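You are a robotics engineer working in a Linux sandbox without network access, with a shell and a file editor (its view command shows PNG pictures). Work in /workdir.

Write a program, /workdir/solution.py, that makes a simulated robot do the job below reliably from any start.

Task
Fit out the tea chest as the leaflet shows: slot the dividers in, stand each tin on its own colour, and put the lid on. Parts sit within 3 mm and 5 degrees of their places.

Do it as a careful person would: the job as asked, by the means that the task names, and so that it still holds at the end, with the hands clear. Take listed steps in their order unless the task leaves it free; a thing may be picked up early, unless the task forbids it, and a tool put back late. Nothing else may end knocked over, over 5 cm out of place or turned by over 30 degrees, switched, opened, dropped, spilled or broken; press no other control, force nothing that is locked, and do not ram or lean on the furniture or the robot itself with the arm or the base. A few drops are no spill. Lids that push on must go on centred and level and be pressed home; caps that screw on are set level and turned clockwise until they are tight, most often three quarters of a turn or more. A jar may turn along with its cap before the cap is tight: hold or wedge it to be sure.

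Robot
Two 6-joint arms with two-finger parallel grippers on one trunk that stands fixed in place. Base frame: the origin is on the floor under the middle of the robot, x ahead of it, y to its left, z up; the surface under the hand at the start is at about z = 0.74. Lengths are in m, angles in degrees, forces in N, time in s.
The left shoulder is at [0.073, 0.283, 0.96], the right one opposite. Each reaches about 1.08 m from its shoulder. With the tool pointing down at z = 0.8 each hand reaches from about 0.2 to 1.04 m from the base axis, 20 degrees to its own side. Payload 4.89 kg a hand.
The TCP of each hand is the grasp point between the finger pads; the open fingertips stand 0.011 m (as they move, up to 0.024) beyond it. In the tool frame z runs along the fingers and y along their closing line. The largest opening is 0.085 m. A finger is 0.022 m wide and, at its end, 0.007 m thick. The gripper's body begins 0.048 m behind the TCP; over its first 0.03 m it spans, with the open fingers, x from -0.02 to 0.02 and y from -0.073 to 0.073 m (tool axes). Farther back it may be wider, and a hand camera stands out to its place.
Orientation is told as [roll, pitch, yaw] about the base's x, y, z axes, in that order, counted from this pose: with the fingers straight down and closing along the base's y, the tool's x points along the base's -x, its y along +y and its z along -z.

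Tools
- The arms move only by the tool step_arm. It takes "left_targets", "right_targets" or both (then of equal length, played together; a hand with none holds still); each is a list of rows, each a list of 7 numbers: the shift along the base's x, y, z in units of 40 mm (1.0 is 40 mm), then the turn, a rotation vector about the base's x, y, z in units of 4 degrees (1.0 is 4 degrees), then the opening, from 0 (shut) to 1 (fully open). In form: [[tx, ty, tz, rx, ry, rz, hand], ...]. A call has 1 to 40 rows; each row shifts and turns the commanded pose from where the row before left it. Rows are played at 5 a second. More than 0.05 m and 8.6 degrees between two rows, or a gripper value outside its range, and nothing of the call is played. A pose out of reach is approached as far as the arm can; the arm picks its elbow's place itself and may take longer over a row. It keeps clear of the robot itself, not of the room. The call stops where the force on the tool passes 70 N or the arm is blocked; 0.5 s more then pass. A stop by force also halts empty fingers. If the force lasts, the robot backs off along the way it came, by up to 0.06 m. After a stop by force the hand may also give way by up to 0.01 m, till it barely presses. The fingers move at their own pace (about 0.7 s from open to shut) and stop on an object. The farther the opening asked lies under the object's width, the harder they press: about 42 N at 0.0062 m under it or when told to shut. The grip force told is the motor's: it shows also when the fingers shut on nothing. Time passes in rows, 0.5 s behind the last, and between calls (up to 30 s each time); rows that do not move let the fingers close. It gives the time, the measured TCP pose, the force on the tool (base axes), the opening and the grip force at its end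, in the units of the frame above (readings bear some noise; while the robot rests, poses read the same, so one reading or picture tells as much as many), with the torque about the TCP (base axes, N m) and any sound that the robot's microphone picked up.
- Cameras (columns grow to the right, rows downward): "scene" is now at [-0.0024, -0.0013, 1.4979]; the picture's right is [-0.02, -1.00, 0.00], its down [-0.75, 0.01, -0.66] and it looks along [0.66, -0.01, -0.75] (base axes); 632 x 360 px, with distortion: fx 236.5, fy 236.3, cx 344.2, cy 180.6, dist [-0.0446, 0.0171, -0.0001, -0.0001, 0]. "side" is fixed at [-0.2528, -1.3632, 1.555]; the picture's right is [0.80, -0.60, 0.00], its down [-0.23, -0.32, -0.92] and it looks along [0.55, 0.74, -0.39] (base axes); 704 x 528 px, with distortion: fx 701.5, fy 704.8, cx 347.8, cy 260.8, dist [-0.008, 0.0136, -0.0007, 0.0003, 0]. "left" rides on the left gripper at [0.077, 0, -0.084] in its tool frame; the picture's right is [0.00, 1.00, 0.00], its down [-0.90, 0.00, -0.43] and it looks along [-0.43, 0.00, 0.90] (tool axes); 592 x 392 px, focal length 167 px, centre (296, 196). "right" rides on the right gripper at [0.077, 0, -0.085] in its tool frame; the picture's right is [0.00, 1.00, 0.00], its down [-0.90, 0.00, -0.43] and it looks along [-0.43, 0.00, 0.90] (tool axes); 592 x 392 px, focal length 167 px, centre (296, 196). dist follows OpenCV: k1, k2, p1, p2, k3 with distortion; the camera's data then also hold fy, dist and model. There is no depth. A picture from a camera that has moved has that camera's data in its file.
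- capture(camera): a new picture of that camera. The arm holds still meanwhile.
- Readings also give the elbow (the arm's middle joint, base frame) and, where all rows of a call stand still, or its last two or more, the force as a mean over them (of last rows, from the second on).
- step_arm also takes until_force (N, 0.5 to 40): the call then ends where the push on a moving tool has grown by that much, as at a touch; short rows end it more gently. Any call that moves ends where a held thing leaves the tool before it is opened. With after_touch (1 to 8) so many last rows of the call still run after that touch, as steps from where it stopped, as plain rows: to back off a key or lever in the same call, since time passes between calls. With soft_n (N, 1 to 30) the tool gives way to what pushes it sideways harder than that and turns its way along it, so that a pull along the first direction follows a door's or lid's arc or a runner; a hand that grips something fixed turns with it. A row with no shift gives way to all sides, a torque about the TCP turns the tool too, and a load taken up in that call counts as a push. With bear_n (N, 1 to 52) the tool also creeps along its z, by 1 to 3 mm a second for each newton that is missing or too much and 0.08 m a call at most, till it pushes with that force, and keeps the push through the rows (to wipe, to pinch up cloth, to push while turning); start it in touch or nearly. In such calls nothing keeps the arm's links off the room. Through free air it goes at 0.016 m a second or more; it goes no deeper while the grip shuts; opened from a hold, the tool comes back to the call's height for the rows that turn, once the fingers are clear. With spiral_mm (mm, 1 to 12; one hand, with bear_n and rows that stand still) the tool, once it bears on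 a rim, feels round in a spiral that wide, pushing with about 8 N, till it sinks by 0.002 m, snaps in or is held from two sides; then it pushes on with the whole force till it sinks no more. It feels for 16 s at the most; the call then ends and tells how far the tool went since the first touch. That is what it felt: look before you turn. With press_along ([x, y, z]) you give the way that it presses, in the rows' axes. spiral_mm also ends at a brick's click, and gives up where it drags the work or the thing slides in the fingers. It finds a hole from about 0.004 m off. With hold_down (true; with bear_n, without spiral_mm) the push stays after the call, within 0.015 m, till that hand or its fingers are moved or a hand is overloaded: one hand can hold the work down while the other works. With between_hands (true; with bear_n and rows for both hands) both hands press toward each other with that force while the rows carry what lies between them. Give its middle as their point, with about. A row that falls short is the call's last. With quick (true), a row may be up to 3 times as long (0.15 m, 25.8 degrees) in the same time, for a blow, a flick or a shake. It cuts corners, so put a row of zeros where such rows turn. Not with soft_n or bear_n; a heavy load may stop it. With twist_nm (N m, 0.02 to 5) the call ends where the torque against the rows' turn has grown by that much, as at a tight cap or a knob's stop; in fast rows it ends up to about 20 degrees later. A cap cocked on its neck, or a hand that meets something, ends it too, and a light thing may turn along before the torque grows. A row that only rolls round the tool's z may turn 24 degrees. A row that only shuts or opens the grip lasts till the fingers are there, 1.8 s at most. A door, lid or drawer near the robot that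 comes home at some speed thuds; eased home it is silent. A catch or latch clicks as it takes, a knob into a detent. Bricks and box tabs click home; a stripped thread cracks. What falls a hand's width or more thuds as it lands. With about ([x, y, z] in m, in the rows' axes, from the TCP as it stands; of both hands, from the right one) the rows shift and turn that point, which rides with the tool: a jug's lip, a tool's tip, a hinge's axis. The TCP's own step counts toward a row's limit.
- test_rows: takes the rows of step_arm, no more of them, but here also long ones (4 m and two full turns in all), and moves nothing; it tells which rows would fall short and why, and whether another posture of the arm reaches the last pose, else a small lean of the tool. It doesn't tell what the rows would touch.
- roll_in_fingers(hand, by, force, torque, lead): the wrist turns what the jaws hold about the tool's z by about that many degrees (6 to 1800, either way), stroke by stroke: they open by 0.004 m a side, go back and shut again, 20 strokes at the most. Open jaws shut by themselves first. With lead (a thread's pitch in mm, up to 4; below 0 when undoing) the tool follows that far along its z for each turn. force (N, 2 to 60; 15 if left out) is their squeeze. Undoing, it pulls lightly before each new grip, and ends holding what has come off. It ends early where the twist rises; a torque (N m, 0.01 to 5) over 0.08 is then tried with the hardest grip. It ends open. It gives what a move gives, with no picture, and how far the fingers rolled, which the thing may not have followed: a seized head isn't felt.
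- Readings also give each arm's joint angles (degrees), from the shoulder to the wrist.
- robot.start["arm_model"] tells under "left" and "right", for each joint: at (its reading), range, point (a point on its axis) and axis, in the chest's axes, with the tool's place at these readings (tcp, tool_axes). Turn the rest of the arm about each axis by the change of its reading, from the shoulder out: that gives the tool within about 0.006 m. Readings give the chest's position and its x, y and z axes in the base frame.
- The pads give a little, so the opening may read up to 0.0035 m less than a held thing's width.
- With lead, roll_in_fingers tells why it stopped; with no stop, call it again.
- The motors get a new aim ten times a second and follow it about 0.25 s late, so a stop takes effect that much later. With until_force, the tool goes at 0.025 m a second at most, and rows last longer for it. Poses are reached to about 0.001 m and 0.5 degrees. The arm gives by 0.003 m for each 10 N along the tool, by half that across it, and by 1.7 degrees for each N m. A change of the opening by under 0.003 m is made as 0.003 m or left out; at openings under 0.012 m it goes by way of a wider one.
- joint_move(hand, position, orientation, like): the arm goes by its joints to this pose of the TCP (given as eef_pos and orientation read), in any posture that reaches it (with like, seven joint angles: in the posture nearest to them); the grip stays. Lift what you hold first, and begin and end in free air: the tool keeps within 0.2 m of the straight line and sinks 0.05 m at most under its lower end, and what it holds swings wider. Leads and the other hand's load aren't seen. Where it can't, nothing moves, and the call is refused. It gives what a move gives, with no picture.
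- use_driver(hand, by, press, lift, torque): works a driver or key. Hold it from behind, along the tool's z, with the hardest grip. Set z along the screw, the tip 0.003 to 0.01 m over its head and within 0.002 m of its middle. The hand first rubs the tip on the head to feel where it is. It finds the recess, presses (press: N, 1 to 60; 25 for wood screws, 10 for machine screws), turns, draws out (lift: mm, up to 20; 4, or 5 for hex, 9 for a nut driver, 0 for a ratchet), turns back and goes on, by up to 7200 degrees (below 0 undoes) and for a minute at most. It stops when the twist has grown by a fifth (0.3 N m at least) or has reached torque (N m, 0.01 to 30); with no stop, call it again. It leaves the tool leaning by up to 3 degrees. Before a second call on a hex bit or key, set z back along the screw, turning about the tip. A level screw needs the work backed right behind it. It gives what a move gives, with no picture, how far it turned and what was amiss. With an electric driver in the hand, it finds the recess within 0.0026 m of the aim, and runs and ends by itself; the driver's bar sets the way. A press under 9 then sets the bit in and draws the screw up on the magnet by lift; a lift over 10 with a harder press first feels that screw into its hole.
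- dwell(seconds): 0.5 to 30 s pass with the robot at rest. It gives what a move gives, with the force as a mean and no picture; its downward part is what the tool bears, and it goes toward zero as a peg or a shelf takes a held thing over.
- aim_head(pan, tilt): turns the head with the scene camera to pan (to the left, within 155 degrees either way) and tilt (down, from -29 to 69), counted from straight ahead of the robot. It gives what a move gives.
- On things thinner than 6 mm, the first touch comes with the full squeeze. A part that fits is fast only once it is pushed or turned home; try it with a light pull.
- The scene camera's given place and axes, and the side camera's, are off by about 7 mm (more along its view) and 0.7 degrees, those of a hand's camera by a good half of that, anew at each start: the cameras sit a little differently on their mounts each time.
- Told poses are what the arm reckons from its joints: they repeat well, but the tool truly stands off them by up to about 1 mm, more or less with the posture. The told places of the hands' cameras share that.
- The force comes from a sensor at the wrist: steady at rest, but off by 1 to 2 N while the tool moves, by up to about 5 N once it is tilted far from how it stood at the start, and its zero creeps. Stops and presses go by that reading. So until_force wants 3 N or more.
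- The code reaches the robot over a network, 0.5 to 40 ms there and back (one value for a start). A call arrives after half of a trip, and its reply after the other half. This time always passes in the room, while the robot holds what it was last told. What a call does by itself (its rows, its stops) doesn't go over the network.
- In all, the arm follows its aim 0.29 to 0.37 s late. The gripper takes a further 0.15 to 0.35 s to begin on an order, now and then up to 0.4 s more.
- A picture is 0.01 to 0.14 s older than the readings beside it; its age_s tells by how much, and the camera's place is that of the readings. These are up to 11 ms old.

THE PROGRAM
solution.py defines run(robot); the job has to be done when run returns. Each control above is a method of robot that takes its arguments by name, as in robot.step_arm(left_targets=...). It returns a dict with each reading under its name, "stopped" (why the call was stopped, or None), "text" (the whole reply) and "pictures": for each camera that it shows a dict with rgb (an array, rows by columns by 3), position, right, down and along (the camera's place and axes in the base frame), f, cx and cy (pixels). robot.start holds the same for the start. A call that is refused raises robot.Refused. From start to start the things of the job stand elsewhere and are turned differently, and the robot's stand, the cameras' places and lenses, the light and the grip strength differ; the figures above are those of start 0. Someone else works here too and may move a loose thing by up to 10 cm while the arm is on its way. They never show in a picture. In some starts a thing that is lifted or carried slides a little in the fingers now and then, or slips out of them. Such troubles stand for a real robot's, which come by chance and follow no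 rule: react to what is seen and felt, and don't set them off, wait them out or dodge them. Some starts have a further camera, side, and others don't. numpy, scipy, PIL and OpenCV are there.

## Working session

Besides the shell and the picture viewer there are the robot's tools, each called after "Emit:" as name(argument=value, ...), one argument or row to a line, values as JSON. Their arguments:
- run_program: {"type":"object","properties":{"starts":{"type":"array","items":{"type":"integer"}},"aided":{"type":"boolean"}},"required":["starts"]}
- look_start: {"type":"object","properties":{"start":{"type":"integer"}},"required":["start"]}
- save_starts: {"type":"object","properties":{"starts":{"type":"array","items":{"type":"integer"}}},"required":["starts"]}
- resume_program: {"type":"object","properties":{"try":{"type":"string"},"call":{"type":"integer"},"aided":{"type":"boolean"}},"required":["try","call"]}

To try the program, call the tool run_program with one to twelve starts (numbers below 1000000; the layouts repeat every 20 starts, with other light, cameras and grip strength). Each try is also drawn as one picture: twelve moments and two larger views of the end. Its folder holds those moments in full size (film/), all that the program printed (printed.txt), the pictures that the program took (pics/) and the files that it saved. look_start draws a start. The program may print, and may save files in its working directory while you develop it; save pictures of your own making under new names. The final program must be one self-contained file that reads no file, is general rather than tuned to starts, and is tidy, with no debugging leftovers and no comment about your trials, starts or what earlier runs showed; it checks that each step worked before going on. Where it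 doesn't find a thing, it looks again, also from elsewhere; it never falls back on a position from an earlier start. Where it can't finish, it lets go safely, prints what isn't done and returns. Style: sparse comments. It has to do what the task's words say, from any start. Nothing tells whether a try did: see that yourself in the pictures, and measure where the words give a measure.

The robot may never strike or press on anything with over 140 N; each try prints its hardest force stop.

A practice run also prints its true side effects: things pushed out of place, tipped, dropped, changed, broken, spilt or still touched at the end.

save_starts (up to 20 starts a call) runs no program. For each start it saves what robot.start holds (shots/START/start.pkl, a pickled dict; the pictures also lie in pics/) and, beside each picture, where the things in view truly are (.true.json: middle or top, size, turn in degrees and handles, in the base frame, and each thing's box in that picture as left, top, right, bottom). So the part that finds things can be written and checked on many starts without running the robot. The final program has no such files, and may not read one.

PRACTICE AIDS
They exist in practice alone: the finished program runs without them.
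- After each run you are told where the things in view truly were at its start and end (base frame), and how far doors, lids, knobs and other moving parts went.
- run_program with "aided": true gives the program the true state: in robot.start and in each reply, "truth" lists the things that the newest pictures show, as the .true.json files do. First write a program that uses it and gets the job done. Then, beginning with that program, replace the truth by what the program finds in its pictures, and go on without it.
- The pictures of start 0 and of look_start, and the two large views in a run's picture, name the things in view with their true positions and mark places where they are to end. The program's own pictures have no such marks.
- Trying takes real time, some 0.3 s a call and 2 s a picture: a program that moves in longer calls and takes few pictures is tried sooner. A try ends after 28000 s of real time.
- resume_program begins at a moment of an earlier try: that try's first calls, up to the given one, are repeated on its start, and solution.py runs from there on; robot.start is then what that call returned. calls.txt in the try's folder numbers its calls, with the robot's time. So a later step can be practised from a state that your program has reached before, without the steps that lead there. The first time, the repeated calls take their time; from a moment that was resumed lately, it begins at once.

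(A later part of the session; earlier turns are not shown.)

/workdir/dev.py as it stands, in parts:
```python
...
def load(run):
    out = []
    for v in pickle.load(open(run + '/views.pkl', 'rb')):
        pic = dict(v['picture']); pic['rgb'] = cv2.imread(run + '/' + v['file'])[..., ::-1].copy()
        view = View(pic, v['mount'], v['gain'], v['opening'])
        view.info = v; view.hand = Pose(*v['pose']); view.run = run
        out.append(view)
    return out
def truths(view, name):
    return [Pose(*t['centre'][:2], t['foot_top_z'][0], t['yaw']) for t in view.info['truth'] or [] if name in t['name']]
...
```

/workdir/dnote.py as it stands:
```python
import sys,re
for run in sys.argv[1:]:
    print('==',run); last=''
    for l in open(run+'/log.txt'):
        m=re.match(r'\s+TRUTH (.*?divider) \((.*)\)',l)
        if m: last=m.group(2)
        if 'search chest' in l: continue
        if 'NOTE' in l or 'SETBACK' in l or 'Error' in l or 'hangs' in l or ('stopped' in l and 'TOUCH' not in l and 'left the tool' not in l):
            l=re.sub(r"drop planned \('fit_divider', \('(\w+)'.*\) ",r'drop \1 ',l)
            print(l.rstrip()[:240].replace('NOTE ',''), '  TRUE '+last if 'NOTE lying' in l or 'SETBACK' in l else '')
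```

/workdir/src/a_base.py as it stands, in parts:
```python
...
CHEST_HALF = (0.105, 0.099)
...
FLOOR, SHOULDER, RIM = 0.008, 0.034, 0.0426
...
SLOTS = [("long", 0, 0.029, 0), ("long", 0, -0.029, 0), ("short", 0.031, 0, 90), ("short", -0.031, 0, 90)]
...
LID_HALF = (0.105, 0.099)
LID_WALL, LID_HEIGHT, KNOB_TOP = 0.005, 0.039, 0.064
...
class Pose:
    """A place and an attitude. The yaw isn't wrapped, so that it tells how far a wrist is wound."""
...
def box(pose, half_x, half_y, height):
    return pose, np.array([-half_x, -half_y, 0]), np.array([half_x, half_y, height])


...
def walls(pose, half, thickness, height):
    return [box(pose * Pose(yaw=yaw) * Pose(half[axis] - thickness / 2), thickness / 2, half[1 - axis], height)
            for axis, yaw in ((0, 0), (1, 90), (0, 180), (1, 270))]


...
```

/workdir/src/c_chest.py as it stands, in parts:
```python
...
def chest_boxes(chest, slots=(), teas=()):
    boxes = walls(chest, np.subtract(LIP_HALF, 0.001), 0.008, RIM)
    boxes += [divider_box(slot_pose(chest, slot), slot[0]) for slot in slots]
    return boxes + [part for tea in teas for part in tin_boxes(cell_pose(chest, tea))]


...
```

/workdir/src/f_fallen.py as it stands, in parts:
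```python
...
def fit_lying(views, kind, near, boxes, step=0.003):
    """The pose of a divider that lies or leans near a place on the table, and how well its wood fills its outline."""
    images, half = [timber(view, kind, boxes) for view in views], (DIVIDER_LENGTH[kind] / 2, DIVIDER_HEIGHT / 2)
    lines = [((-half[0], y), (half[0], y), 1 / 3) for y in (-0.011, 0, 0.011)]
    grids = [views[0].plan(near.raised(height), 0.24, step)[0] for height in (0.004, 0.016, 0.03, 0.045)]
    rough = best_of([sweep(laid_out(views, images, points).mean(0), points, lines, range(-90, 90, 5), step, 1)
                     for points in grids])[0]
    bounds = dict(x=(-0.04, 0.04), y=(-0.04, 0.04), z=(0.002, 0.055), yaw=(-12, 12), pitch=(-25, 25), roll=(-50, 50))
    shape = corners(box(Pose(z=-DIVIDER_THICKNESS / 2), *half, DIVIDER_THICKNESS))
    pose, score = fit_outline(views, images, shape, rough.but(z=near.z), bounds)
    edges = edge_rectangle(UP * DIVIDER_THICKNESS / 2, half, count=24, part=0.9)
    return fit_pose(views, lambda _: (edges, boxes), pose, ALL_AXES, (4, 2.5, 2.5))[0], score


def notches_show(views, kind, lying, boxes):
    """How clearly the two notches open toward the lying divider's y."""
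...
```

Emit:
run_program(
  starts=[8,14,3,5],
  aided=true,
)

```text
start 8: the program ran to its end; ended at 677 s after 316 calls; force stops 0; side effects: none; picture: runs/026_start8/film.png
truly, at the start (base frame, m): tea chest middle [0.645, 0.034, 0.761], turned -96.0 degrees; long divider middle [0.574, -0.125, 0.76], turned 0.0 degrees; short divider middle [0.574, -0.181, 0.76], turned 0.0 degrees; long divider middle [0.574, -0.153, 0.76], turned 0.0 degrees; short divider middle [0.574, -0.209, 0.76], turned 0.0 degrees; rooibos tin middle [0.679, 0.226, 0.772], turned -72.0 degrees; ginger tin middle [0.575, 0.386, 0.772], turned -104.0 degrees; camomile tin middle [0.743, 0.339, 0.772], turned -53.0 degrees; mint tin middle [0.604, 0.233, 0.772], turned -70.0 degrees; sencha tin middle [0.757, 0.262, 0.772], turned -104.0 degrees; assam tin middle [0.651, 0.401, 0.772], turned -53.0 degrees; berry tin middle [0.568, 0.31, 0.772], turned 30.0 degrees; rose tin middle [0.728, 0.416, 0.772], turned -70.0 degrees; oolong tin middle [0.666, 0.324, 0.772], turned -104.0 degrees; glazed lid middle [0.575, -0.33, 0.776], turned -90.0 degrees; black tray middle [0.575, -0.27, 0.747], turned -90.0 degrees
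truly, at the end (base frame, m): tea chest middle [0.644, 0.033, 0.761], turned -96.0 degrees; long divider middle [0.673, 0.03, 0.764], turned 84.0 degrees; short divider middle [0.641, 0.002, 0.764], turned -6.0 degrees; long divider middle [0.615, 0.036, 0.764], turned 84.0 degrees; short divider middle [0.648, 0.064, 0.764], turned 174.0 degrees; rooibos tin middle [0.679, 0.226, 0.772], turned -72.0 degrees; ginger tin middle [0.575, 0.386, 0.772], turned -104.0 degrees; camomile tin middle [0.743, 0.339, 0.772], turned -53.0 degrees; mint tin middle [0.604, 0.233, 0.772], turned -70.0 degrees; sencha tin middle [0.757, 0.262, 0.772], turned -104.0 degrees; assam tin middle [0.651, 0.401, 0.772], turned -53.0 degrees; berry tin middle [0.568, 0.31, 0.772], turned 30.0 degrees; rose tin middle [0.728, 0.416, 0.772], turned -70.0 degrees; oolong tin middle [0.666, 0.324, 0.772], turned -104.0 degrees; glazed lid middle [0.575, -0.334, 0.776], turned -90.0 degrees; leaflet middle [0.957, 0.112, 0.873], turned -94.0 degrees
END calls 316 cpu 126

start 14: the program ran to its end; ended at 663 s after 299 calls; force stops 0; side effects: none; picture: runs/026_start14/film.png
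truly, at the start (base frame, m): tea chest middle [0.649, 0.062, 0.761], turned -83.0 degrees; long divider middle [0.678, -0.124, 0.76], turned -3.0 degrees; short divider middle [0.674, -0.18, 0.76], turned -3.0 degrees; long divider middle [0.676, -0.152, 0.76], turned -3.0 degrees; short divider middle [0.673, -0.208, 0.76], turned -3.0 degrees; rooibos tin middle [0.63, 0.281, 0.772], turned -99.0 degrees; ginger tin middle [0.555, 0.438, 0.772], turned -116.0 degrees; camomile tin middle [0.709, 0.358, 0.772], turned -65.0 degrees; mint tin middle [0.549, 0.261, 0.772], turned 121.0 degrees; sencha tin middle [0.714, 0.27, 0.772], turned -102.0 degrees; assam tin middle [0.633, 0.437, 0.772], turned -65.0 degrees; berry tin middle [0.553, 0.36, 0.772], turned -99.0 degrees; rose tin middle [0.711, 0.436, 0.772], turned -82.0 degrees; oolong tin middle [0.631, 0.359, 0.772], turned -116.0 degrees; glazed lid middle [0.666, -0.328, 0.776], turned -93.0 degrees; black tray middle [0.669, -0.268, 0.747], turned -93.0 degrees
truly, at the end (base frame, m): tea chest middle [0.649, 0.062, 0.761], turned -83.0 degrees; long divider middle [0.678, 0.066, 0.764], turned -83.0 degrees; short divider middle [0.654, 0.031, 0.764], turned 7.0 degrees; long divider middle [0.621, 0.058, 0.764], turned -82.0 degrees; short divider middle [0.663, -0.032, 0.799], turned 8.0 degrees; rooibos tin middle [0.63, 0.281, 0.772], turned -99.0 degrees; ginger tin middle [0.555, 0.438, 0.772], turned -116.0 degrees; camomile tin middle [0.709, 0.358, 0.772], turned -65.0 degrees; mint tin middle [0.549, 0.261, 0.772], turned 121.0 degrees; sencha tin middle [0.714, 0.27, 0.772], turned -102.0 degrees; assam tin middle [0.633, 0.437, 0.772], turned -65.0 degrees; berry tin middle [0.553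, 0.36, 0.772], turned -99.0 degrees; rose tin middle [0.711, 0.436, 0.772], turned -82.0 degrees; oolong tin middle [0.631, 0.359, 0.772], turned -116.0 degrees; glazed lid middle [0.665, -0.331, 0.776], turned -93.0 degrees; cream tray middle [0.631, 0.359, 0.747], turned -91.0 degrees
Stopped: the short divider isn't where it was seen. Not in place: a short divider, the camomile tin, the ginger tin, the rooibos tin, the assam tin, the sencha tin, the mint tin, the oolong tin, the rose tin, the berry tin, the lid.
END calls 299 cpu 193

start 3: the program ran to its end; ended at 591 s after 272 calls; force stops 0; side effects: none; picture: runs/026_start3/film.png
truly, at the start (base frame, m): tea chest middle [0.633, -0.01, 0.761], turned -91.0 degrees; long divider middle [0.624, -0.173, 0.76], turned -5.0 degrees; short divider middle [0.619, -0.229, 0.76], turned -5.0 degrees; long divider middle [0.621, -0.201, 0.76], turned -5.0 degrees; short divider middle [0.616, -0.257, 0.76], turned -5.0 degrees; rooibos tin middle [0.659, 0.177, 0.772], turned -96.0 degrees; ginger tin middle [0.576, 0.331, 0.772], turned -113.0 degrees; camomile tin middle [0.735, 0.257, 0.772], turned -62.0 degrees; mint tin middle [0.565, 0.24, 0.772], turned 108.0 degrees; sencha tin middle [0.727, 0.164, 0.772], turned 17.0 degrees; assam tin middle [0.654, 0.333, 0.772], turned -62.0 degrees; berry tin middle [0.509, 0.143, 0.768], turned 55.0 degrees; rose tin middle [0.732, 0.335, 0.772], turned -79.0 degrees; oolong tin middle [0.657, 0.255, 0.772], turned -113.0 degrees; glazed lid middle [0.606, -0.377, 0.776], turned -95.0 degrees; black tray middle [0.611, -0.318, 0.747], turned -95.0 degrees
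truly, at the end (base frame, m): tea chest middle [0.633, -0.007, 0.761], turned -93.0 degrees; long divider middle [0.662, -0.008, 0.764], turned 87.0 degrees; short divider middle [0.631, -0.037, 0.764], turned -2.0 degrees; long divider middle [0.604, -0.005, 0.764], turned 87.0 degrees; short divider middle [0.634, 0.025, 0.764], turned -2.0 degrees; rooibos tin middle [0.659, 0.177, 0.772], turned -96.0 degrees; ginger tin middle [0.576, 0.331, 0.772], turned -113.0 degrees; camomile tin middle [0.735, 0.257, 0.772], turned -62.0 degrees; mint tin middle [0.565, 0.24, 0.772], turned 108.0 degrees; sencha tin middle [0.727, 0.164, 0.772], turned 17.0 degrees; assam tin middle [0.654, 0.333, 0.772], turned -62.0 degrees; berry tin middle [0.509, 0.143, 0.768], turned 55.0 degrees; rose tin middle [0.732, 0.335, 0.772], turned -79.0 degrees; oolong tin middle [0.657, 0.255, 0.772], turned -113.0 degrees; glazed lid middle [0.605, -0.384, 0.776], turned -94.0 degrees; leaflet middle [0.92, 0.094, 0.873], turned -89.0 degrees
END calls 272 cpu 103

start 5: the program ran to its end; ended at 629 s after 287 calls; force stops 0; side effects: none; picture: runs/026_start5/film.png
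truly, at the start (base frame, m): tea chest middle [0.621, 0.028, 0.761], turned -77.0 degrees; long divider middle [0.69, -0.177, 0.76], turned -6.0 degrees; short divider middle [0.685, -0.233, 0.76], turned -6.0 degrees; long divider middle [0.688, -0.205, 0.76], turned -6.0 degrees; short divider middle [0.682, -0.261, 0.76], turned -6.0 degrees; rooibos tin middle [0.509, 0.238, 0.768], turned -103.0 degrees; ginger tin middle [0.579, 0.387, 0.772], turned -115.0 degrees; camomile tin middle [0.735, 0.309, 0.772], turned -64.0 degrees; mint tin middle [0.623, 0.23, 0.772], turned -119.0 degrees; sencha tin middle [0.734, 0.231, 0.772], turned -115.0 degrees; assam tin middle [0.657, 0.387, 0.772], turned -64.0 degrees; berry tin middle [0.579, 0.309, 0.772], turned -98.0 degrees; rose tin middle [0.735, 0.387, 0.772], turned -81.0 degrees; oolong tin middle [0.657, 0.309, 0.772], turned -115.0 degrees; glazed lid middle [0.67, -0.381, 0.776], turned -96.0 degrees; black tray middle [0.676, -0.321, 0.747], turned -96.0 degrees
truly, at the end (base frame, m): tea chest middle [0.616, 0.035, 0.761], turned -81.0 degrees; long divider middle [0.645, 0.04, 0.764], turned 99.0 degrees; short divider middle [0.611, 0.066, 0.764], turned -171.0 degrees; long divider middle [0.588, 0.031, 0.764], turned 99.0 degrees; short divider middle [0.622, 0.005, 0.764], turned 9.0 degrees; rooibos tin middle [0.509, 0.238, 0.768], turned -103.0 degrees; ginger tin middle [0.579, 0.387, 0.772], turned -115.0 degrees; camomile tin middle [0.735, 0.309, 0.772], turned -64.0 degrees; mint tin middle [0.623, 0.23, 0.772], turned -119.0 degrees; sencha tin middle [0.734, 0.231, 0.772], turned -115.0 degrees; assam tin middle [0.657, 0.387, 0.772], turned -64.0 degrees; berry tin middle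 [0.579, 0.309, 0.772], turned -98.0 degrees; rose tin middle [0.735, 0.387, 0.772], turned -81.0 degrees; oolong tin middle [0.657, 0.309, 0.772], turned -115.0 degrees; glazed lid middle [0.67, -0.384, 0.776], turned -95.0 degrees; leaflet middle [0.933, 0.008, 0.873], turned -92.0 degrees
END calls 287 cpu 93
```

```bash
cd /workdir && python3 dnote.py runs/026_*
```

```text
== runs/026_start14
[36 82s] drop long 9.142 
[38 85s] SETBACK a part slipped out of the right hand   TRUE [0.681, -0.112, 0.766], -8.0, 4
[51 104s] lying <734.6 137.9 727.3 | -86.4 -6.9 -58.6> 0.0591 0.0   TRUE [0.681, -0.112, 0.766], -8.0, 4
[63 148s] hangs 0.0064 
[74 172s] fitted ('long', 0, 0.029, 0) 
[81 191s] drop long 11.361 
[83 195s] SETBACK a part slipped out of the right hand   TRUE [0.649, -0.108, 0.77], -21.0, 0
[96 213s] lying <747.9 92.9 752.1 | 43.7 23.6 -13.6> 0.0921 0.0092   TRUE [0.649, -0.108, 0.77], -21.0, 0
[110 257s] hangs 0.0096 
[121 281s] fitted ('long', 0, -0.029, 0) 
[131 301s] drop short 11.2645 
[133 305s] SETBACK a part slipped out of the right hand   TRUE [0.67, -0.132, 0.77], 0.0, 0
[147 324s] lying <763.1 -319.7 749.0 | -91.5 4.9 5.0> 0.0005 0.0   TRUE [0.67, -0.132, 0.77], 0.0, 0
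[159 362s] hangs 0.0093 
[170 384s] fitted ('short', 0.031, 0, 90) 
[184 407s] drop short 21.432 
[186 413s] SETBACK a part slipped out of the right hand   TRUE [0.673, -0.207, 0.78], -3.0, 0
[201 434s] lying <667.4 -32.8 792.4 | 189.8 -1.5 -60.7> 0.2021 0.0486   TRUE [0.673, -0.207, 0.78], -3.0, 0
[219 475s] SETBACK the fingers met something beside the short divider   TRUE [0.673, -0.207, 0.78], -3.0, 0
[232 496s] lying <664.4 -32.7 791.9 | 188.4 0.0 -60.3> 0.1916 0.0537   TRUE [0.673, -0.207, 0.78], -3.0, 0
[248 538s] SETBACK the fingers met something beside the short divider   TRUE [0.673, -0.207, 0.78], -3.0, 0
[259 556s] lying <662.5 -34.1 793.0 | 189.5 -1.2 -60.7> 0.183 0.1067   TRUE [0.673, -0.207, 0.78], -3.0, 0
[274 594s] SETBACK the fingers met something beside the short divider   TRUE [0.673, -0.207, 0.78], -3.0, 0
[285 613s] lying <662.7 -32.9 792.2 | 187.7 0.7 -61.6> 0.1897 0.0741   TRUE [0.673, -0.207, 0.78], -3.0, 0
[296 657s] SETBACK the short divider isn't where it was seen   TRUE [0.673, -0.207, 0.78], -3.0, 0
== runs/026_start3
[37 84s] drop long 10.5373 
[39 88s] SETBACK a part slipped out of the right hand   TRUE [0.623, -0.134, 0.75], -4.0, 122
[51 106s] lying <623.1 -135.2 750.0 | -3.6 -0.1 -24.8> 0.583 0.3916   TRUE [0.623, -0.134, 0.75], -4.0, 122
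[51 106s] pinch None 
[51 106s] drag <623.1 -135.2 750.0 | -3.6 0.0 0.0> <503.3 -127.6 750.0 | -3.6 0.0 0.0> 
[66 145s] lying <618.7 -131.5 740.8 | -3.9 -0.7 -1.2> 0.5906 0.1616   TRUE [0.614, -0.26, 0.76], -4.0, 0
[66 145s] pinch None 
[66 145s] drag <618.7 -131.5 740.8 | -3.9 0.0 0.0> <499.0 -123.3 740.8 | -3.9 0.0 0.0> 
[81 183s] lying <505.4 -123.6 741.3 | -3.9 -0.3 -0.5> 0.6026 0.2181   TRUE [0.505, -0.123, 0.742], -4.0, 90
[81 183s] pinch <453.4 -119.9 762.3 | -3.9 -0.3 -0.5> 
[83 195s] pinch touch 0.0004 
[101 232s] hangs 0.0002 
[112 254s] fitted ('long', 0, 0.029, 0) 
[120 278s] drop long 14.9228 
[122 283s] SETBACK a part slipped out of the right hand   TRUE [0.576, -0.12, 0.779], 49.0, 79
[137 306s] lying <576.5 -119.5 778.4 | 49.6 -14.8 10.5> 0.893 0.3774   TRUE [0.576, -0.12, 0.779], 49.0, 79
[137 306s] pinch <543.4 -164.4 785.4 | 49.6 -14.8 10.5> 
[139 319s] pinch touch -0.0029 
[156 355s] hangs 0.001 
[169 379s] fitted ('long', 0, -0.029, 0) 
[177 399s] drop short 12.8478 
[179 403s] SETBACK a part slipped out of the right hand   TRUE [0.624, -0.168, 0.77], -3.0, 0
[191 420s] lying <621.5 -162.3 759.7 | 177.6 -0.2 50.8> 0.2079 0.0424   TRUE [0.624, -0.168, 0.77], -3.0, 0
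[204 458s] hangs 0.0092 
[216 480s] fitted ('short', 0.031, 0, 90) 
[231 504s] drop short 11.2894 
[233 508s] SETBACK a part slipped out of the right hand   TRUE [0.619, -0.223, 0.77], -3.0, 0
[248 529s] lying <619.5 -218.0 771.4 | 177.3 0.1 57.2> 0.26 0.0184   TRUE [0.619, -0.223, 0.77], -3.0, 0
[259 567s] hangs 0.0095 
[270 589s] fitted ('short', -0.031, 0, 90) 
== runs/026_start5
[37 83s] drop long 11.6667 
[39 87s] SETBACK a part slipped out of the right hand   TRUE [0.699, -0.117, 0.742], -3.0, 90
[52 105s] lying <699.3 -117.4 741.4 | 177.1 0.1 -1.2> 0.4168 0.2896   TRUE [0.699, -0.117, 0.742], -3.0, 90
[52 105s] pinch <751.1 -120.4 762.8 | -2.9 -0.1 1.2> 
[55 121s] pinch touch -0.0 
[72 160s] hangs 0.0006 
[83 184s] fitted ('long', 0, 0.029, 0) 
[92 209s] drop long 14.5518 
[94 213s] SETBACK a part slipped out of the right hand   TRUE [0.695, -0.116, 0.742], -10.0, 90
[109 233s] lying <694.9 -116.2 741.4 | 169.6 0.0 -2.1> 0.4855 0.2933   TRUE [0.695, -0.116, 0.742], -10.0, 90
[109 233s] pinch <745.9 -126.4 762.7 | -10.4 -0.0 2.1> 
[111 249s] pinch touch 0.0088 
[112 251s] drag <694.9 -116.2 741.4 | -10.4 0.0 0.0> <576.9 -94.5 741.4 | -10.4 0.0 0.0> 
[127 286s] lying <637.2 -110.4 741.6 | 174.5 0.2 -0.7> 0.5116 0.2973   TRUE [0.638, -0.11, 0.742], -5.0, 90
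[127 286s] pinch <712.7 -117.9 763.2 | -5.5 -0.2 0.7> 
[131 302s] pinch touch -0.0004 
[152 349s] hangs 0.0011 
[163 372s] fitted ('long', 0, -0.029, 0) 
[180 404s] drop short 12.6136 
[182 408s] SETBACK a part slipped out of the right hand   TRUE [0.668, -0.181, 0.769], 0.0, 9
[195 427s] lying <668.5 -181.9 769.7 | 180.0 -1.6 -64.5> 0.2906 0.1472   TRUE [0.668, -0.181, 0.769], 0.0, 9
[209 468s] hangs 0.0071 
[219 488s] fitted ('short', 0.031, 0, 90) 
[226 503s] drop short 11.0188 
[228 507s] SETBACK a part slipped out of the right hand   TRUE [0.67, -0.203, 0.756], -2.0, 90
[243 527s] lying <670.5 -203.1 756.0 | -2.5 0.1 0.1> 0.6268 1.2275   TRUE [0.67, -0.203, 0.756], -2.0, 90
[243 527s] pinch <618.6 -200.8 777.4 | -2.5 0.1 0.1> 
[245 541s] pinch touch -0.001 
[263 582s] hangs -0.0005 
[268 592s] divider not home 
[272 599s] hangs 0.0011 
[281 617s] fitted ('short', -0.031, 0, 90) 
== runs/026_start8
[37 82s] drop long 13.5225 
[39 86s] SETBACK a part slipped out of the right hand   TRUE [0.565, -0.022, 0.781], 30.0, 78
[52 106s] lying <564.6 -21.9 780.0 | 29.6 17.1 11.0> 0.8193 0.4215   TRUE [0.565, -0.022, 0.781], 30.0, 78
[52 106s] pinch <625.1 7.8 781.2 | 29.6 17.1 11.0> 
[55 122s] pinch touch -0.0045 
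[70 154s] hangs 0.0011 
[81 176s] fitted ('long', 0, 0.029, 0) 
[90 200s] drop long 9.2557 
[91 201s] SETBACK a part slipped out of the right hand   TRUE [0.674, 0.031, 0.764], 84.0, 0
[104 220s] lying <579.7 -155.9 771.3 | -1.0 2.6 -65.7> 0.0787 0.0878   TRUE [0.674, 0.031, 0.764], 84.0, 0
[117 261s] hangs -0.0004 
[126 279s] fitted ('long', 0, -0.029, 0) 
[134 298s] drop short 11.1654 
[136 302s] SETBACK a part slipped out of the right hand   TRUE [0.596, -0.139, 0.77], -2.0, 0
[148 318s] lying <659.4 -313.6 782.9 | 90.3 0.7 13.6> 0.0054 0.0031   TRUE [0.596, -0.139, 0.77], -2.0, 0
[161 358s] hangs 0.0099 
[171 378s] fitted ('short', 0.031, 0, 90) 
[187 404s] drop short 9.9031 
[189 407s] SETBACK a part slipped out of the right hand   TRUE [0.585, -0.198, 0.756], -2.0, 90
[202 425s] lying <584.7 -198.6 756.7 | -2.0 -0.2 -0.3> 1.0787 0.9767   TRUE [0.585, -0.198, 0.756], -2.0, 90
[202 425s] pinch None 
[202 425s] drag <584.7 -198.6 756.7 | -2.0 0.0 0.0> <585.3 -180.7 756.7 | -2.0 0.0 0.0> 
[219 460s] lying <585.5 -195.2 756.8 | 0.2 -0.0 -0.7> 1.0684 1.0008   TRUE [0.585, -0.195, 0.756], 0.0, 90
[219 460s] pinch None 
[219 460s] drag <585.5 -195.2 756.8 | 0.2 0.0 0.0> <585.5 -177.2 756.8 | 0.2 0.0 0.0> 
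[234 491s] lying <585.6 -195.2 756.7 | 0.1 -0.3 -0.9> 1.0858 1.0561   TRUE [0.585, -0.195, 0.756], 0.0, 90
[234 491s] pinch None 
[234 491s] drag <585.6 -195.2 756.7 | 0.1 0.0 0.0> <585.6 -177.2 756.7 | 0.1 0.0 0.0> 
[251 527s] lying <585.8 -195.2 756.8 | 0.1 -0.1 -0.2> 1.0611 1.0654   TRUE [0.585, -0.195, 0.756], 0.0, 90
[251 527s] pinch None 
[251 527s] drag <585.8 -195.2 756.8 | 0.1 0.0 0.0> <585.8 -177.2 756.8 | 0.1 0.0 0.0> 
[265 560s] lying <586.2 -195.1 756.9 | 0.1 -0.1 -0.9> 1.0837 1.034   TRUE [0.585, -0.195, 0.756], 0.0, 90
[265 560s] pinch None 
[265 560s] drag <586.2 -195.1 756.9 | 0.1 0.0 0.0> <586.2 -177.1 756.9 | 0.1 0.0 0.0> 
[271 581s] SETBACK there is no room for the fingers beside the short divider   TRUE [0.586, -0.19, 0.756], -6.0, 90
[284 597s] lying <585.7 -190.7 756.9 | -5.8 -0.2 -0.2> 1.0608 1.0049   TRUE [0.586, -0.19, 0.756], -6.0, 90
[284 597s] pinch <510.0 -182.9 777.9 | -5.8 -0.2 -0.2> 
[286 610s] pinch touch -0.0014 
[301 647s] hangs 0.001 
[312 668s] fitted ('short', -0.031, 0, 90) 
```

```bash
cd /workdir && awk '/\[202 /,/\[234 /' runs/026_start8/log.txt | grep -v "search\|chest" | cut -c1-220 | head -40; awk '/\[51 /,/\[66 /' runs/026_start3/log.txt | grep -v "search\|chest" | cut -c1-220 | head -16;  awk '/\[112 /,/\[127 /' runs/026_start5/log.txt | grep -v "search\|chest" | cut -c1-220 | head -12
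```

```text
[202 425s] NOTE lying <584.7 -198.6 756.7 | -2.0 -0.2 -0.3> 1.0787 0.9767
[202 425s] NOTE pinch None
[202 425s] NOTE drag <584.7 -198.6 756.7 | -2.0 0.0 0.0> <585.3 -180.7 756.7 | -2.0 0.0 0.0>
   203 r 6r [0.5847, -0.1992, 0.8262] [0.0, -0.2, 88.2] w 0.0304 0.1 F [0.8, -0.4, 0.3] [0.04, 0.11, 0.02] ERR 0.0 -0.6 -0.7 0.2 -0.2 0.0
   204 r 3r [0.5847, -0.1992, 0.8263] [0.0, -0.2, 88.2] w 0.0304 0.0 F [0.6, -0.2, 0.2] [0.01, 0.08, 0.02] ERR 0.0 -0.6 -0.6 0.2 -0.2 0.0
   205 r 18r [0.5849, -0.1989, 0.7815] [0.0, -0.1, 88.2] w 0.0304 0.0 F [0.4, -0.1, 1.1] [0.04, 0.07, 0.01] stopped in row 18 (right hand): TOUCH ERR 0.2 -0.2 0.0 0.2 -0.1 0.0
   206 r 1r [0.5849, -0.1989, 0.7815] [0.0, -0.1, 88.2] w 0.0304 0.1 F [-0.5, -0.5, 5.2] [0.01, 0.15, 0.02] ERR 0.2 -0.2 2.0 0.2 -0.1 0.0
   207 r 5r [0.5853, -0.1817, 0.7816] [0.0, 0.1, 88.2] w 0.0304 0.9 F [-0.2, -4.7, 6.5] [-0.03, 0.07, -0.02] ERR -0.0 -1.0 2.1 0.2 0.1 0.0
      TRUTH short divider ([0.585, -0.195, 0.756], 0.0, 90)
   208 r 4r [0.585, -0.1809, 0.8296] [0.0, -0.2, 88.2] w 0.0304 0.0 F [0.5, -0.6, -0.5] [0.09, 0.06, 0.0] ERR -0.3 -0.2 0.1 0.2 -0.2 0.0
   209 r 28r [0.585, -0.1693, 0.8966] [0.1, -0.3, -90.1] w 0.0852 0.2 F [0.7, -0.6, -0.8] [0.07, 0.08, -0.02] ERR -0.3 -1.6 0.1 -0.1 -0.3 0.1
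   210 r 3r [0.5851, -0.1681, 0.8966] [0.1, -0.3, -90.1] w 0.0852 0.0 F [0.3, -0.8, -0.4] [0.12, 0.02, 0.0] ERR -0.2 -0.4 0.1 -0.1 -0.3 0.1
   212 r 14r [0.6025, -0.271, 0.8969] [-0.3, 0.0, 0.0] w 0.0852 0.1 F [0.4, -0.2, -0.4] [0.0, 0.05, -0.02] ERR 0.2 -0.3 0.4 0.0 0.0 -0.3
   214 r 6r [0.5915, -0.1609, 0.8966] [-0.3, 0.0, -0.1] w 0.0852 0.0 F [0.8, -0.8, 0.0] [0.08, 0.1, 0.0] ERR -0.8 -0.2 0.1 -0.1 0.0 -0.3
   215 r 3r [0.5923, -0.1609, 0.8965] [-0.3, 0.0, 0.0] w 0.0852 0.0 F [0.3, -0.5, 0.0] [0.04, 0.04, 0.01] ERR -0.0 -0.2 -0.0 0.0 0.0 -0.3
   217 r 14r [0.5857, -0.165, 0.8963] [-0.2, -0.1, 90.0] w 0.0852 0.1 F [0.7, 0.1, -0.3] [-0.02, 0.11, -0.03] ERR 0.4 -1.3 -0.2 0.0 -0.1 -0.2
   218 r 3r [0.5847, -0.164, 0.8961] [-0.2, -0.1, 90.0] w 0.0852 0.0 F [1.4, 0.0, -0.2] [-0.01, 0.19, -0.03] ERR -0.6 -0.3 -0.4 0.0 -0.1 -0.2
[219 460s] NOTE lying <585.5 -195.2 756.8 | 0.2 -0.0 -0.7> 1.0684 1.0008
[219 460s] NOTE pinch None
[219 460s] NOTE drag <585.5 -195.2 756.8 | 0.2 0.0 0.0> <585.5 -177.2 756.8 | 0.2 0.0 0.0>
   220 r 28r [0.5852, -0.195, 0.8269] [-0.2, 0.0, -89.8] w 0.0304 0.1 F [0.6, -0.9, 0.5] [0.13, 0.08, 0.01] ERR -0.3 0.2 -0.1 0.0 0.0 -0.2
   221 r 18r [0.5857, -0.1949, 0.7817] [-0.2, 0.0, -89.8] w 0.0304 0.0 F [0.3, 0.0, 1.2] [0.01, 0.04, 0.0] stopped in row 18 (right hand): TOUCH ERR 0.2 0.3 -0.1 0.0 0.0 -0.2
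   222 r 1r [0.5855, -0.1949, 0.7816] [0.0, 0.0, -89.8] w 0.0304 0.6 F [1.2, -0.6, 4.4] [-0.01, 0.02, 0.0] ERR -0.0 0.3 1.8 0.0 0.0 0.0
   223 r 5r [0.5859, -0.1777, 0.7817] [0.0, -0.3, -90.0] w 0.0304 0.4 F [-0.1, -4.1, 6.4] [-0.04, -0.1, -0.08] ERR 0.4 -0.5 1.9 -0.2 -0.3 0.0
   224 r 4r [0.585, -0.1767, 0.8294] [-0.2, 0.0, -89.8] w 0.0304 0.0 F [0.7, -0.4, -0.6] [0.04, 0.12, -0.03] ERR -0.5 0.5 -0.4 0.0 0.0 -0.2
   225 r 6r [0.5847, -0.1641, 0.8965] [-0.2, 0.0, -89.8] w 0.0852 0.0 F [0.6, -0.1, -0.9] [0.0, 0.06, -0.01] ERR -0.8 0.1 -0.0 0.2 0.0 -0.2
   226 r 3r [0.5847, -0.1642, 0.8964] [-0.2, 0.0, -89.8] w 0.0852 0.0 F [0.7, 0.0, -0.8] [-0.01, 0.08, 0.0] ERR -0.8 0.0 -0.1 0.2 0.0 -0.2
   227 r 3r [0.5856, -0.1641, 0.8963] [-0.2, 0.0, -89.8] w 0.0852 0.0 F [0.6, -0.4, -0.2] [0.05, 0.08, 0.0] ERR 0.1 0.1 -0.2 0.2 0.0 -0.2
   229 r 14r [0.6022, -0.2667, 0.8967] [-0.1, 0.1, 0.0] w 0.0852 0.1 F [1.0, -0.1, 0.0] [0.03, 0.16, 0.01] ERR -0.3 0.5 0.2 0.0 0.1 -0.1
   231 r 6r [0.5926, -0.157, 0.896] [-0.2, 0.1, 0.0] w 0.0852 0.1 F [0.6, -0.3, 0.1] [0.05, 0.06, 0.01] ERR 0.1 0.2 -0.5 0.0 0.1 -0.2
   233 r 14r [0.5851, -0.1607, 0.8964] [0.0, 0.0, 89.8] w 0.0852 0.1 F [0.6, 0.1, -0.1] [-0.03, 0.08, 0.01] ERR -0.4 -0.5 -0.1 -0.2 0.0 0.0
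[234 491s] NOTE lying <585.6 -195.2 756.7 | 0.1 -0.3 -0.9> 1.0858 1.0561
[51 106s] NOTE lying <623.1 -135.2 750.0 | -3.6 -0.1 -24.8> 0.583 0.3916
[51 106s] NOTE pinch None
[51 106s] NOTE drag <623.1 -135.2 750.0 | -3.6 0.0 0.0> <503.3 -127.6 750.0 | -3.6 0.0 0.0>
   52 r 6r [0.6229, -0.1353, 0.8204] [0.3, 0.0, 86.2] w 0.0305 0.1 F [-0.4, -0.3, 0.8] [0.02, -0.04, 0.01] ERR -0.2 -0.1 0.2 -0.2 0.0 0.3
   53 r 18r [0.6241, -0.135, 0.7823] [0.4, 0.1, 86.2] w 0.0305 0.6 F [-0.9, -0.5, 1.3] [0.15, -0.06, 0.0] stopped in row 16 (right hand): TOUCH ERR 1.0 0.2 0.0 -0.2 0.1 0.4
   54 r 1r [0.6238, -0.1349, 0.7823] [0.3, 0.1, 86.2] w 0.0305 0.0 F [0.1, -0.9, 4.2] [0.06, -0.02, 0.02] ERR 0.7 0.3 2.0 -0.2 0.1 0.3
   55 r 31r [0.5024, -0.1294, 0.7806] [0.1, 0.0, 86.2] w 0.0305 0.1 F [0.6, -0.5, -0.5] [0.06, 0.11, -0.01] ERR -0.9 -1.8 0.3 -0.2 0.0 0.1
      TRUTH long divider ([0.619, -0.132, 0.742], -4.0, 90)
      TRUTH short divider ([0.616, -0.233, 0.76], -4.0, 0)
      TRUTH long divider ([0.619, -0.205, 0.76], -4.0, 0)
      TRUTH short divider ([0.614, -0.26, 0.76], -4.0, 0)
      TRUTH glazed lid ([0.606, -0.379, 0.776], -95.0, 0)
      TRUTH black tray ([0.61, -0.321, 0.747], -94.0, 0)
   56 r 4r [0.502, -0.1294, 0.8306] [0.2, 0.0, 86.2] w 0.0305 0.0 F [-0.3, -0.7, 0.1] [0.09, -0.03, -0.01] ERR -1.3 -1.8 0.3 -0.2 0.0 0.2
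   57 r 28r [0.5026, -0.1174, 0.8963] [0.1, -0.1, -89.9] w 0.0848 0.1 F [-0.1, 0.6, 0.4] [-0.1, 0.0, -0.02] ERR -0.7 -2.8 -0.2 0.1 -0.1 0.1
   58 r 3r [0.5021, -0.1146, 0.8963] [0.1, -0.1, -89.9] w 0.0848 0.1 F [-0.4, -0.1, 0.8] [0.01, -0.06, 0.0] ERR -1.2 0.0 -0.2 0.1 -0.1 0.1
[112 251s] NOTE drag <694.9 -116.2 741.4 | -10.4 0.0 0.0> <576.9 -94.5 741.4 | -10.4 0.0 0.0>
   113 r 19r [0.6938, -0.1173, 0.8113] [-0.2, -0.2, 79.5] w 0.0304 0.1 F [0.1, 0.6, 0.6] [-0.09, 0.0, 0.01] ERR -1.1 -1.1 -0.3 -0.1 -0.2 -0.2
   114 r 3r [0.6947, -0.1166, 0.8117] [-0.2, -0.2, 79.5] w 0.0304 0.1 F [0.3, 0.4, 0.5] [-0.06, 0.02, 0.01] ERR -0.2 -0.4 0.1 -0.1 -0.2 -0.2
   115 r 18r [0.6944, -0.1167, 0.7675] [-0.1, -0.2, 79.5] w 0.0304 0.2 F [0.4, 0.2, 0.9] [0.0, 0.05, 0.01] stopped in row 18 (right hand): TOUCH ERR -0.5 -0.5 0.0 -0.1 -0.2 -0.1
   116 r 1r [0.6945, -0.1167, 0.7674] [-0.1, -0.2, 79.5] w 0.0304 0.9 F [-0.3, -0.3, 4.6] [-0.01, 0.11, 0.01] ERR -0.4 -0.5 1.9 -0.1 -0.2 -0.1
   117 r 30r [0.5787, -0.0966, 0.7674] [-0.2, 0.0, 79.5] w 0.0304 0.0 F [3.0, -2.4, 5.3] [-0.07, 0.04, 0.02] ERR 1.8 -2.1 1.9 -0.1 0.0 -0.2
      TRUTH long divider ([0.645, 0.039, 0.764], 100.0, 0)
      TRUTH long divider ([0.638, -0.11, 0.742], -5.0, 90)
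   118 r 4r [0.5771, -0.0957, 0.8155] [0.0, -0.1, 79.5] w 0.0304 0.0 F [0.4, 0.4, -0.3] [-0.04, 0.04, -0.01] ERR 0.2 -1.2 0.0 -0.1 -0.1 0.0
   119 r 27r [0.5773, -0.082, 0.8969] [0.1, -0.2, -89.9] w 0.0848 0.1 F [0.0, 0.0, -0.5] [0.02, 0.0, -0.02] ERR 0.4 -0.5 0.3 0.1 -0.2 0.1
   121 r 14r [0.5946, -0.1857, 0.8971] [-0.1, 0.0, 0.1] w 0.0848 0.1 F [-0.1, 0.8, 0.4] [-0.1, -0.01, -0.01] ERR 0.7 -1.2 0.5 0.1 0.0 -0.1
   122 r 3r [0.5945, -0.1847, 0.8972] [-0.1, 0.0, 0.0] w 0.0848 0.1 F [0.0, 0.3, 0.1] [-0.04, 0.01, 0.0] ERR 0.6 -0.2 0.6 0.0 0.0 -0.1
```

```bash
cd /workdir && cat t36.py; cat dev.py; ls v | head -40; grep -l "cases.pkl" *.py
```

```text
from t33 import *
import time
C=pickle.load(open('v/cases.pkl','rb')); _L={}
def get(c):
    if c['run'] not in _L: _L.clear(); _L[c['run']]={v.info['n']:v for v in load(c['run'])}
    d={**c,**{k:None if c[k] is None else Pose(*c[k]) for k in('near','chest','lid','taken','true')}}
    d['views']=[_L[c['run']][n] for n in c['views']]
    chest=d['chest']
    st=[(Pose(*t['centre'][:2],.744,t['yaw']),t['name'].split()[0]) for t in c['ts'] if t is not c['t'] and abs(t['centre'][2]-.76)<.001 and t['tilt']<10]
    d['boxes']=walls(chest,CHEST_HALF,.014,RIM)+chest_boxes(chest,c['slots'])[4:]+[box(d['lid'],*LID_HALF,LID_HEIGHT)]+[divider_box(*s) for s in st]
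    return d
if __name__=='__main__':
  part=int(sys.argv[1])
  for i,c in enumerate(C):
    if i%2!=part: continue
    d=get(c); t0=time.time(); near=d['near'].but(z=.74)
    pose,score=fit_lying(d['views'],d['kind'],near,d['boxes'])
    n=[notches_show(d['views'],d['kind'],pose*Pose(yaw=y),d['boxes']) for y in (0,180)]
    E=edge_rectangle(UP*.002,(DIVIDER_LENGTH[d['kind']]/2,.016),count=24,part=.9)
    sup=np.mean([Sighting(v,E,pose,2.5,d['boxes']).support(pose) for v in d['views']])
    print(i,c['run'][5:],d['kind'],'tilt',c['t']['tilt'],'err',d['true'] and (~d['true']*pose).but(yaw=wrap(pose.yaw-d['true'].yaw,180)),'score %.2f sup %.2f notch %.2f %.2f  %.0fs'%(score,sup,*n,time.time()-t0), '' if d['true'] else pose,flush=True)
import glob, pickle, cv2, numpy as np, sys, json
G = {}
src = ''.join(open(f).read() for f in sorted(glob.glob('/workdir/src/[a-y]_*.py')))
exec(compile(src, 'sol', 'exec'), globals())
np.set_printoptions(precision=4, suppress=True, linewidth=200)
Pose.__repr__ = lambda p: "<%.1f %.1f %.1f | %.1f %.1f %.1f>" % (*(p.place * 1000), *p.values[3:])
def log(*a): pass
def load(run):
    out = []
    for v in pickle.load(open(run + '/views.pkl', 'rb')):
        pic = dict(v['picture']); pic['rgb'] = cv2.imread(run + '/' + v['file'])[..., ::-1].copy()
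        view = View(pic, v['mount'], v['gain'], v['opening'])
        view.info = v; view.hand = Pose(*v['pose']); view.run = run
        out.append(view)
    return out
def truths(view, name):
    return [Pose(*t['centre'][:2], t['foot_top_z'][0], t['yaw']) for t in view.info['truth'] or [] if name in t['name']]
def ray(view, u, v):
    p = view.picture
    xy = np.array([(u - p['cx'] + .5) / p['f'], (v - p['cy'] + .5) / p.get('fy', p['f'])]); x0 = xy.copy()
    if p.get('dist') is not None:
        for _ in range(20):
            r2 = (xy ** 2).sum(); xy = x0 / (1 + p['dist'][0] * r2 + p['dist'][1] * r2 ** 2)
    return np.r_[xy, 1] @ view.axes
def onz(view, u, v, z):
    d = ray(view, u, v); return view.eye + d * (z - view.eye[2]) / d[2]
def start(s): return pickle.load(open(f'/workdir/shots/{s}/start.pkl', 'rb'))
def run_names(vs):
  cal=[v for v in vs if v.info['tag'][0]=='calib' and v.info['side']=='left']
  later=[v for v in vs if v.info['tag'][0].startswith('tin')]
  for v in cal: v.remount(later[0].info['mount'])
  chest=fit_pose(cal[:5],chest_model(),truths(cal[0],'tea chest')[0],('x','y','z','yaw'))[0]
  return read_patches(cal[:5],chest)
a.png
b.png
c.png
cases.pkl
cols.pkl
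m.png
o0.txt
o1.txt
rows.pkl
sides.pkl
t35.py
t36.py
```

```bash
cd /workdir && sed -i 's/pitch=(-25, 25), roll=(-50, 50))/pitch=(-25, 25), roll=(-90, 90))/' src/f_fallen.py && cat > t38.py <<'E'
from dev import *
vs=load('runs/026_start14'); L=[v for v in vs if v.info['tag'][0]=='lying']
for k in range(12,len(L),4):
    V=L[k:k+4]; chest=truths(V[0],'tea chest')[0]
    lid=[t for v in vs for t in truths(v,'glazed lid')][-1]
    boxes=walls(chest,CHEST_HALF,.014,RIM)+chest_boxes(chest,SLOTS[:3])+[box(lid,*LID_HALF,LID_HEIGHT)]
    p,s=fit_lying(V,'short',Pose(.67,-.12,.74),boxes)
    print(p,s,[notches_show(V,'short',p*Pose(yaw=y),boxes) for y in (0,180)],[(t['centre'],t['yaw'],t['tilt']) for t in V[0].info['truth'] if 'short' in t['name']])
E
python3 t38.py; (python3 t36.py 0 > v/o0.txt & python3 t36.py 1 > v/o1.txt; wait); cat v/o0.txt v/o1.txt | sort -n | cut -c1-200
```

```text
<661.9 -29.7 795.6 | 6.7 -1.7 89.7> 0.23750129349489424 [np.float64(0.009868424075345198), np.float64(0.36392059072386473)] [([0.654, 0.031, 0.764], 7.0, 0), ([0.663, -0.032, 0.799], 8.0, 0)]
<662.2 -31.1 793.4 | 8.2 -0.1 -89.3> 0.22789290223275915 [np.float64(0.30823451474619407), np.float64(0.022243086559077103)] [([0.654, 0.031, 0.764], 7.0, 0), ([0.663, -0.032, 0.799], 8.0, 0)]
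<662.0 -29.8 795.8 | 6.7 -1.7 90.1> 0.2251463711262638 [np.float64(0.01806614245288074), np.float64(0.46924465242773294)] [([0.654, 0.031, 0.764], 7.0, 0), ([0.663, -0.032, 0.799], 8.0, 0)]
<662.1 -30.0 795.8 | 6.7 -1.6 89.0> 0.25036944565461616 [np.float64(0.013814726378768682), np.float64(0.44276466220617294)] [([0.654, 0.031, 0.764], 7.0, 0), ([0.663, -0.032, 0.799], 8.0, 0)]
0 024_start8 long tilt 90 err <0.0 -0.0 0.0 | 0.0 0.0 0.0> score 1.02 sup 0.95 notch 0.65 0.01  6s 
1 024_start9 short tilt 4 err None score 0.03 sup 0.23 notch 0.00 0.00  12s <876.1 72.1 754.4 | -83.5 21.6 -77.2>
2 024_start9 short tilt 90 err <-0.0 -0.0 0.1 | -0.1 -0.1 0.2> score 0.80 sup 0.98 notch 0.28 0.00  5s 
3 024_start10 short tilt 90 err <0.0 -0.0 0.0 | -0.0 -0.0 -0.1> score 0.77 sup 0.96 notch 0.00 0.51  7s 
4 024_start11 short tilt 0 err None score 0.22 sup 0.52 notch 0.05 0.04  12s <581.0 -77.7 757.0 | -8.8 -0.2 -86.8>
5 024_start11 short tilt 0 err None score 0.20 sup 0.65 notch 0.02 0.19  10s <575.0 -76.7 765.2 | -8.9 -0.1 90.0>
6 024_start11 short tilt 0 err None score 0.03 sup 0.54 notch 0.00 0.01  12s <507.1 6.3 764.9 | -14.2 1.6 58.8>
7 024_start12 short tilt 118 err <-0.0 0.0 0.0 | 0.0 0.0 -0.0> score 0.74 sup 0.97 notch 0.01 1.41  6s 
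8 024_start13 long tilt 90 err <0.0 -0.0 0.0 | 0.0 0.0 0.0> score 0.53 sup 0.86 notch 0.67 0.01  9s 
9 024_start14 short tilt 90 err <-0.0 0.0 -0.0 | 0.0 -0.0 0.0> score 1.01 sup 0.91 notch 0.00 1.37  5s 
10 024_start15 short tilt 7 err None score 0.33 sup 0.54 notch 0.04 0.00  11s <665.5 -257.0 769.7 | -21.2 5.4 -83.7>
11 024_start15 short tilt 90 err <-0.0 0.0 0.0 | 0.1 -0.0 -0.4> score 0.93 sup 1.00 notch 0.46 0.00  5s 
12 024_start16 long tilt 0 err None score 0.28 sup 0.29 notch 0.01 0.01  12s <637.7 23.5 743.0 | 60.5 27.3 5.9>
13 024_start16 long tilt 89 err <-0.0 0.0 -0.0 | 0.0 -0.0 -0.0> score 0.75 sup 0.85 notch 0.45 0.00  6s 
14 024_start17 short tilt 0 err None score 0.45 sup 0.60 notch 0.11 0.00  6s <666.7 -235.4 774.6 | -3.5 -0.1 -83.9>
15 024_start17 short tilt 90 err <0.0 0.0 0.0 | -0.0 0.0 -0.0> score 1.06 sup 1.00 notch 0.00 1.07  6s 
16 024_start18 short tilt 62 err <-0.0 0.1 -0.1 | -0.0 -0.1 0.1> score 0.69 sup 0.86 notch 0.34 0.01  5s 
17 024_start19 short tilt 0 err None score 0.37 sup 0.66 notch 0.13 0.01  11s <572.1 -181.2 774.0 | 1.5 1.2 -86.4>
18 024_start19 short tilt 0 err None score 0.38 sup 0.69 notch 0.13 0.01  7s <572.7 -178.8 774.5 | 2.1 -0.6 -84.6>
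19 024_start19 short tilt 0 err None score 0.36 sup 0.70 notch 0.11 0.01  7s <572.5 -178.6 774.3 | 2.7 -0.0 -84.6>
20 024_start19 short tilt 0 err None score 0.38 sup 0.74 notch 0.19 0.03  7s <573.1 -185.7 769.6 | 2.2 -0.1 -90.1>
21 024_start19 short tilt 0 err None score 0.45 sup 0.67 notch 0.13 0.02  6s <573.9 -184.7 774.1 | 3.2 -0.5 -84.6>
22 024_start19 short tilt 90 err <-0.0 0.0 -0.0 | -0.0 -0.0 -0.0> score 1.07 sup 0.99 notch 1.15 0.00  4s 
23 022_start0 long tilt 7 err None score 0.00 sup 0.62 notch 0.00 0.00  17s <672.6 -288.2 780.5 | 0.0 0.1 3.2>
24 022_start1 long tilt 70 err <0.1 -0.0 -0.1 | 0.1 0.2 -0.4> score 0.78 sup 0.89 notch 0.75 0.01  7s 
25 022_start2 long tilt 90 err <-0.1 0.0 -0.1 | -0.1 -0.1 -0.1> score 0.73 sup 0.78 notch 0.19 0.02  7s 
26 022_start3 long tilt 68 err <0.1 -0.3 0.1 | 0.0 0.1 1.9> score 0.69 sup 0.78 notch 0.50 0.03  9s 
27 022_start4 long tilt 87 err <-0.0 0.0 0.0 | 0.0 -0.0 -0.0> score 0.55 sup 0.91 notch 0.53 0.00  9s 
28 022_start5 long tilt 73 err <-0.0 -0.0 -0.0 | 0.0 0.0 -0.0> score 0.77 sup 0.93 notch 0.47 0.01  8s 
29 022_start6 long tilt 90 err <0.0 0.0 0.0 | -0.0 0.0 -0.1> score 0.89 sup 0.93 notch 0.69 0.01  8s 
30 022_start7 long tilt 75 err <0.0 -0.0 0.0 | 0.0 0.0 0.1> score 0.81 sup 0.91 notch 0.40 0.01  7s 
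```

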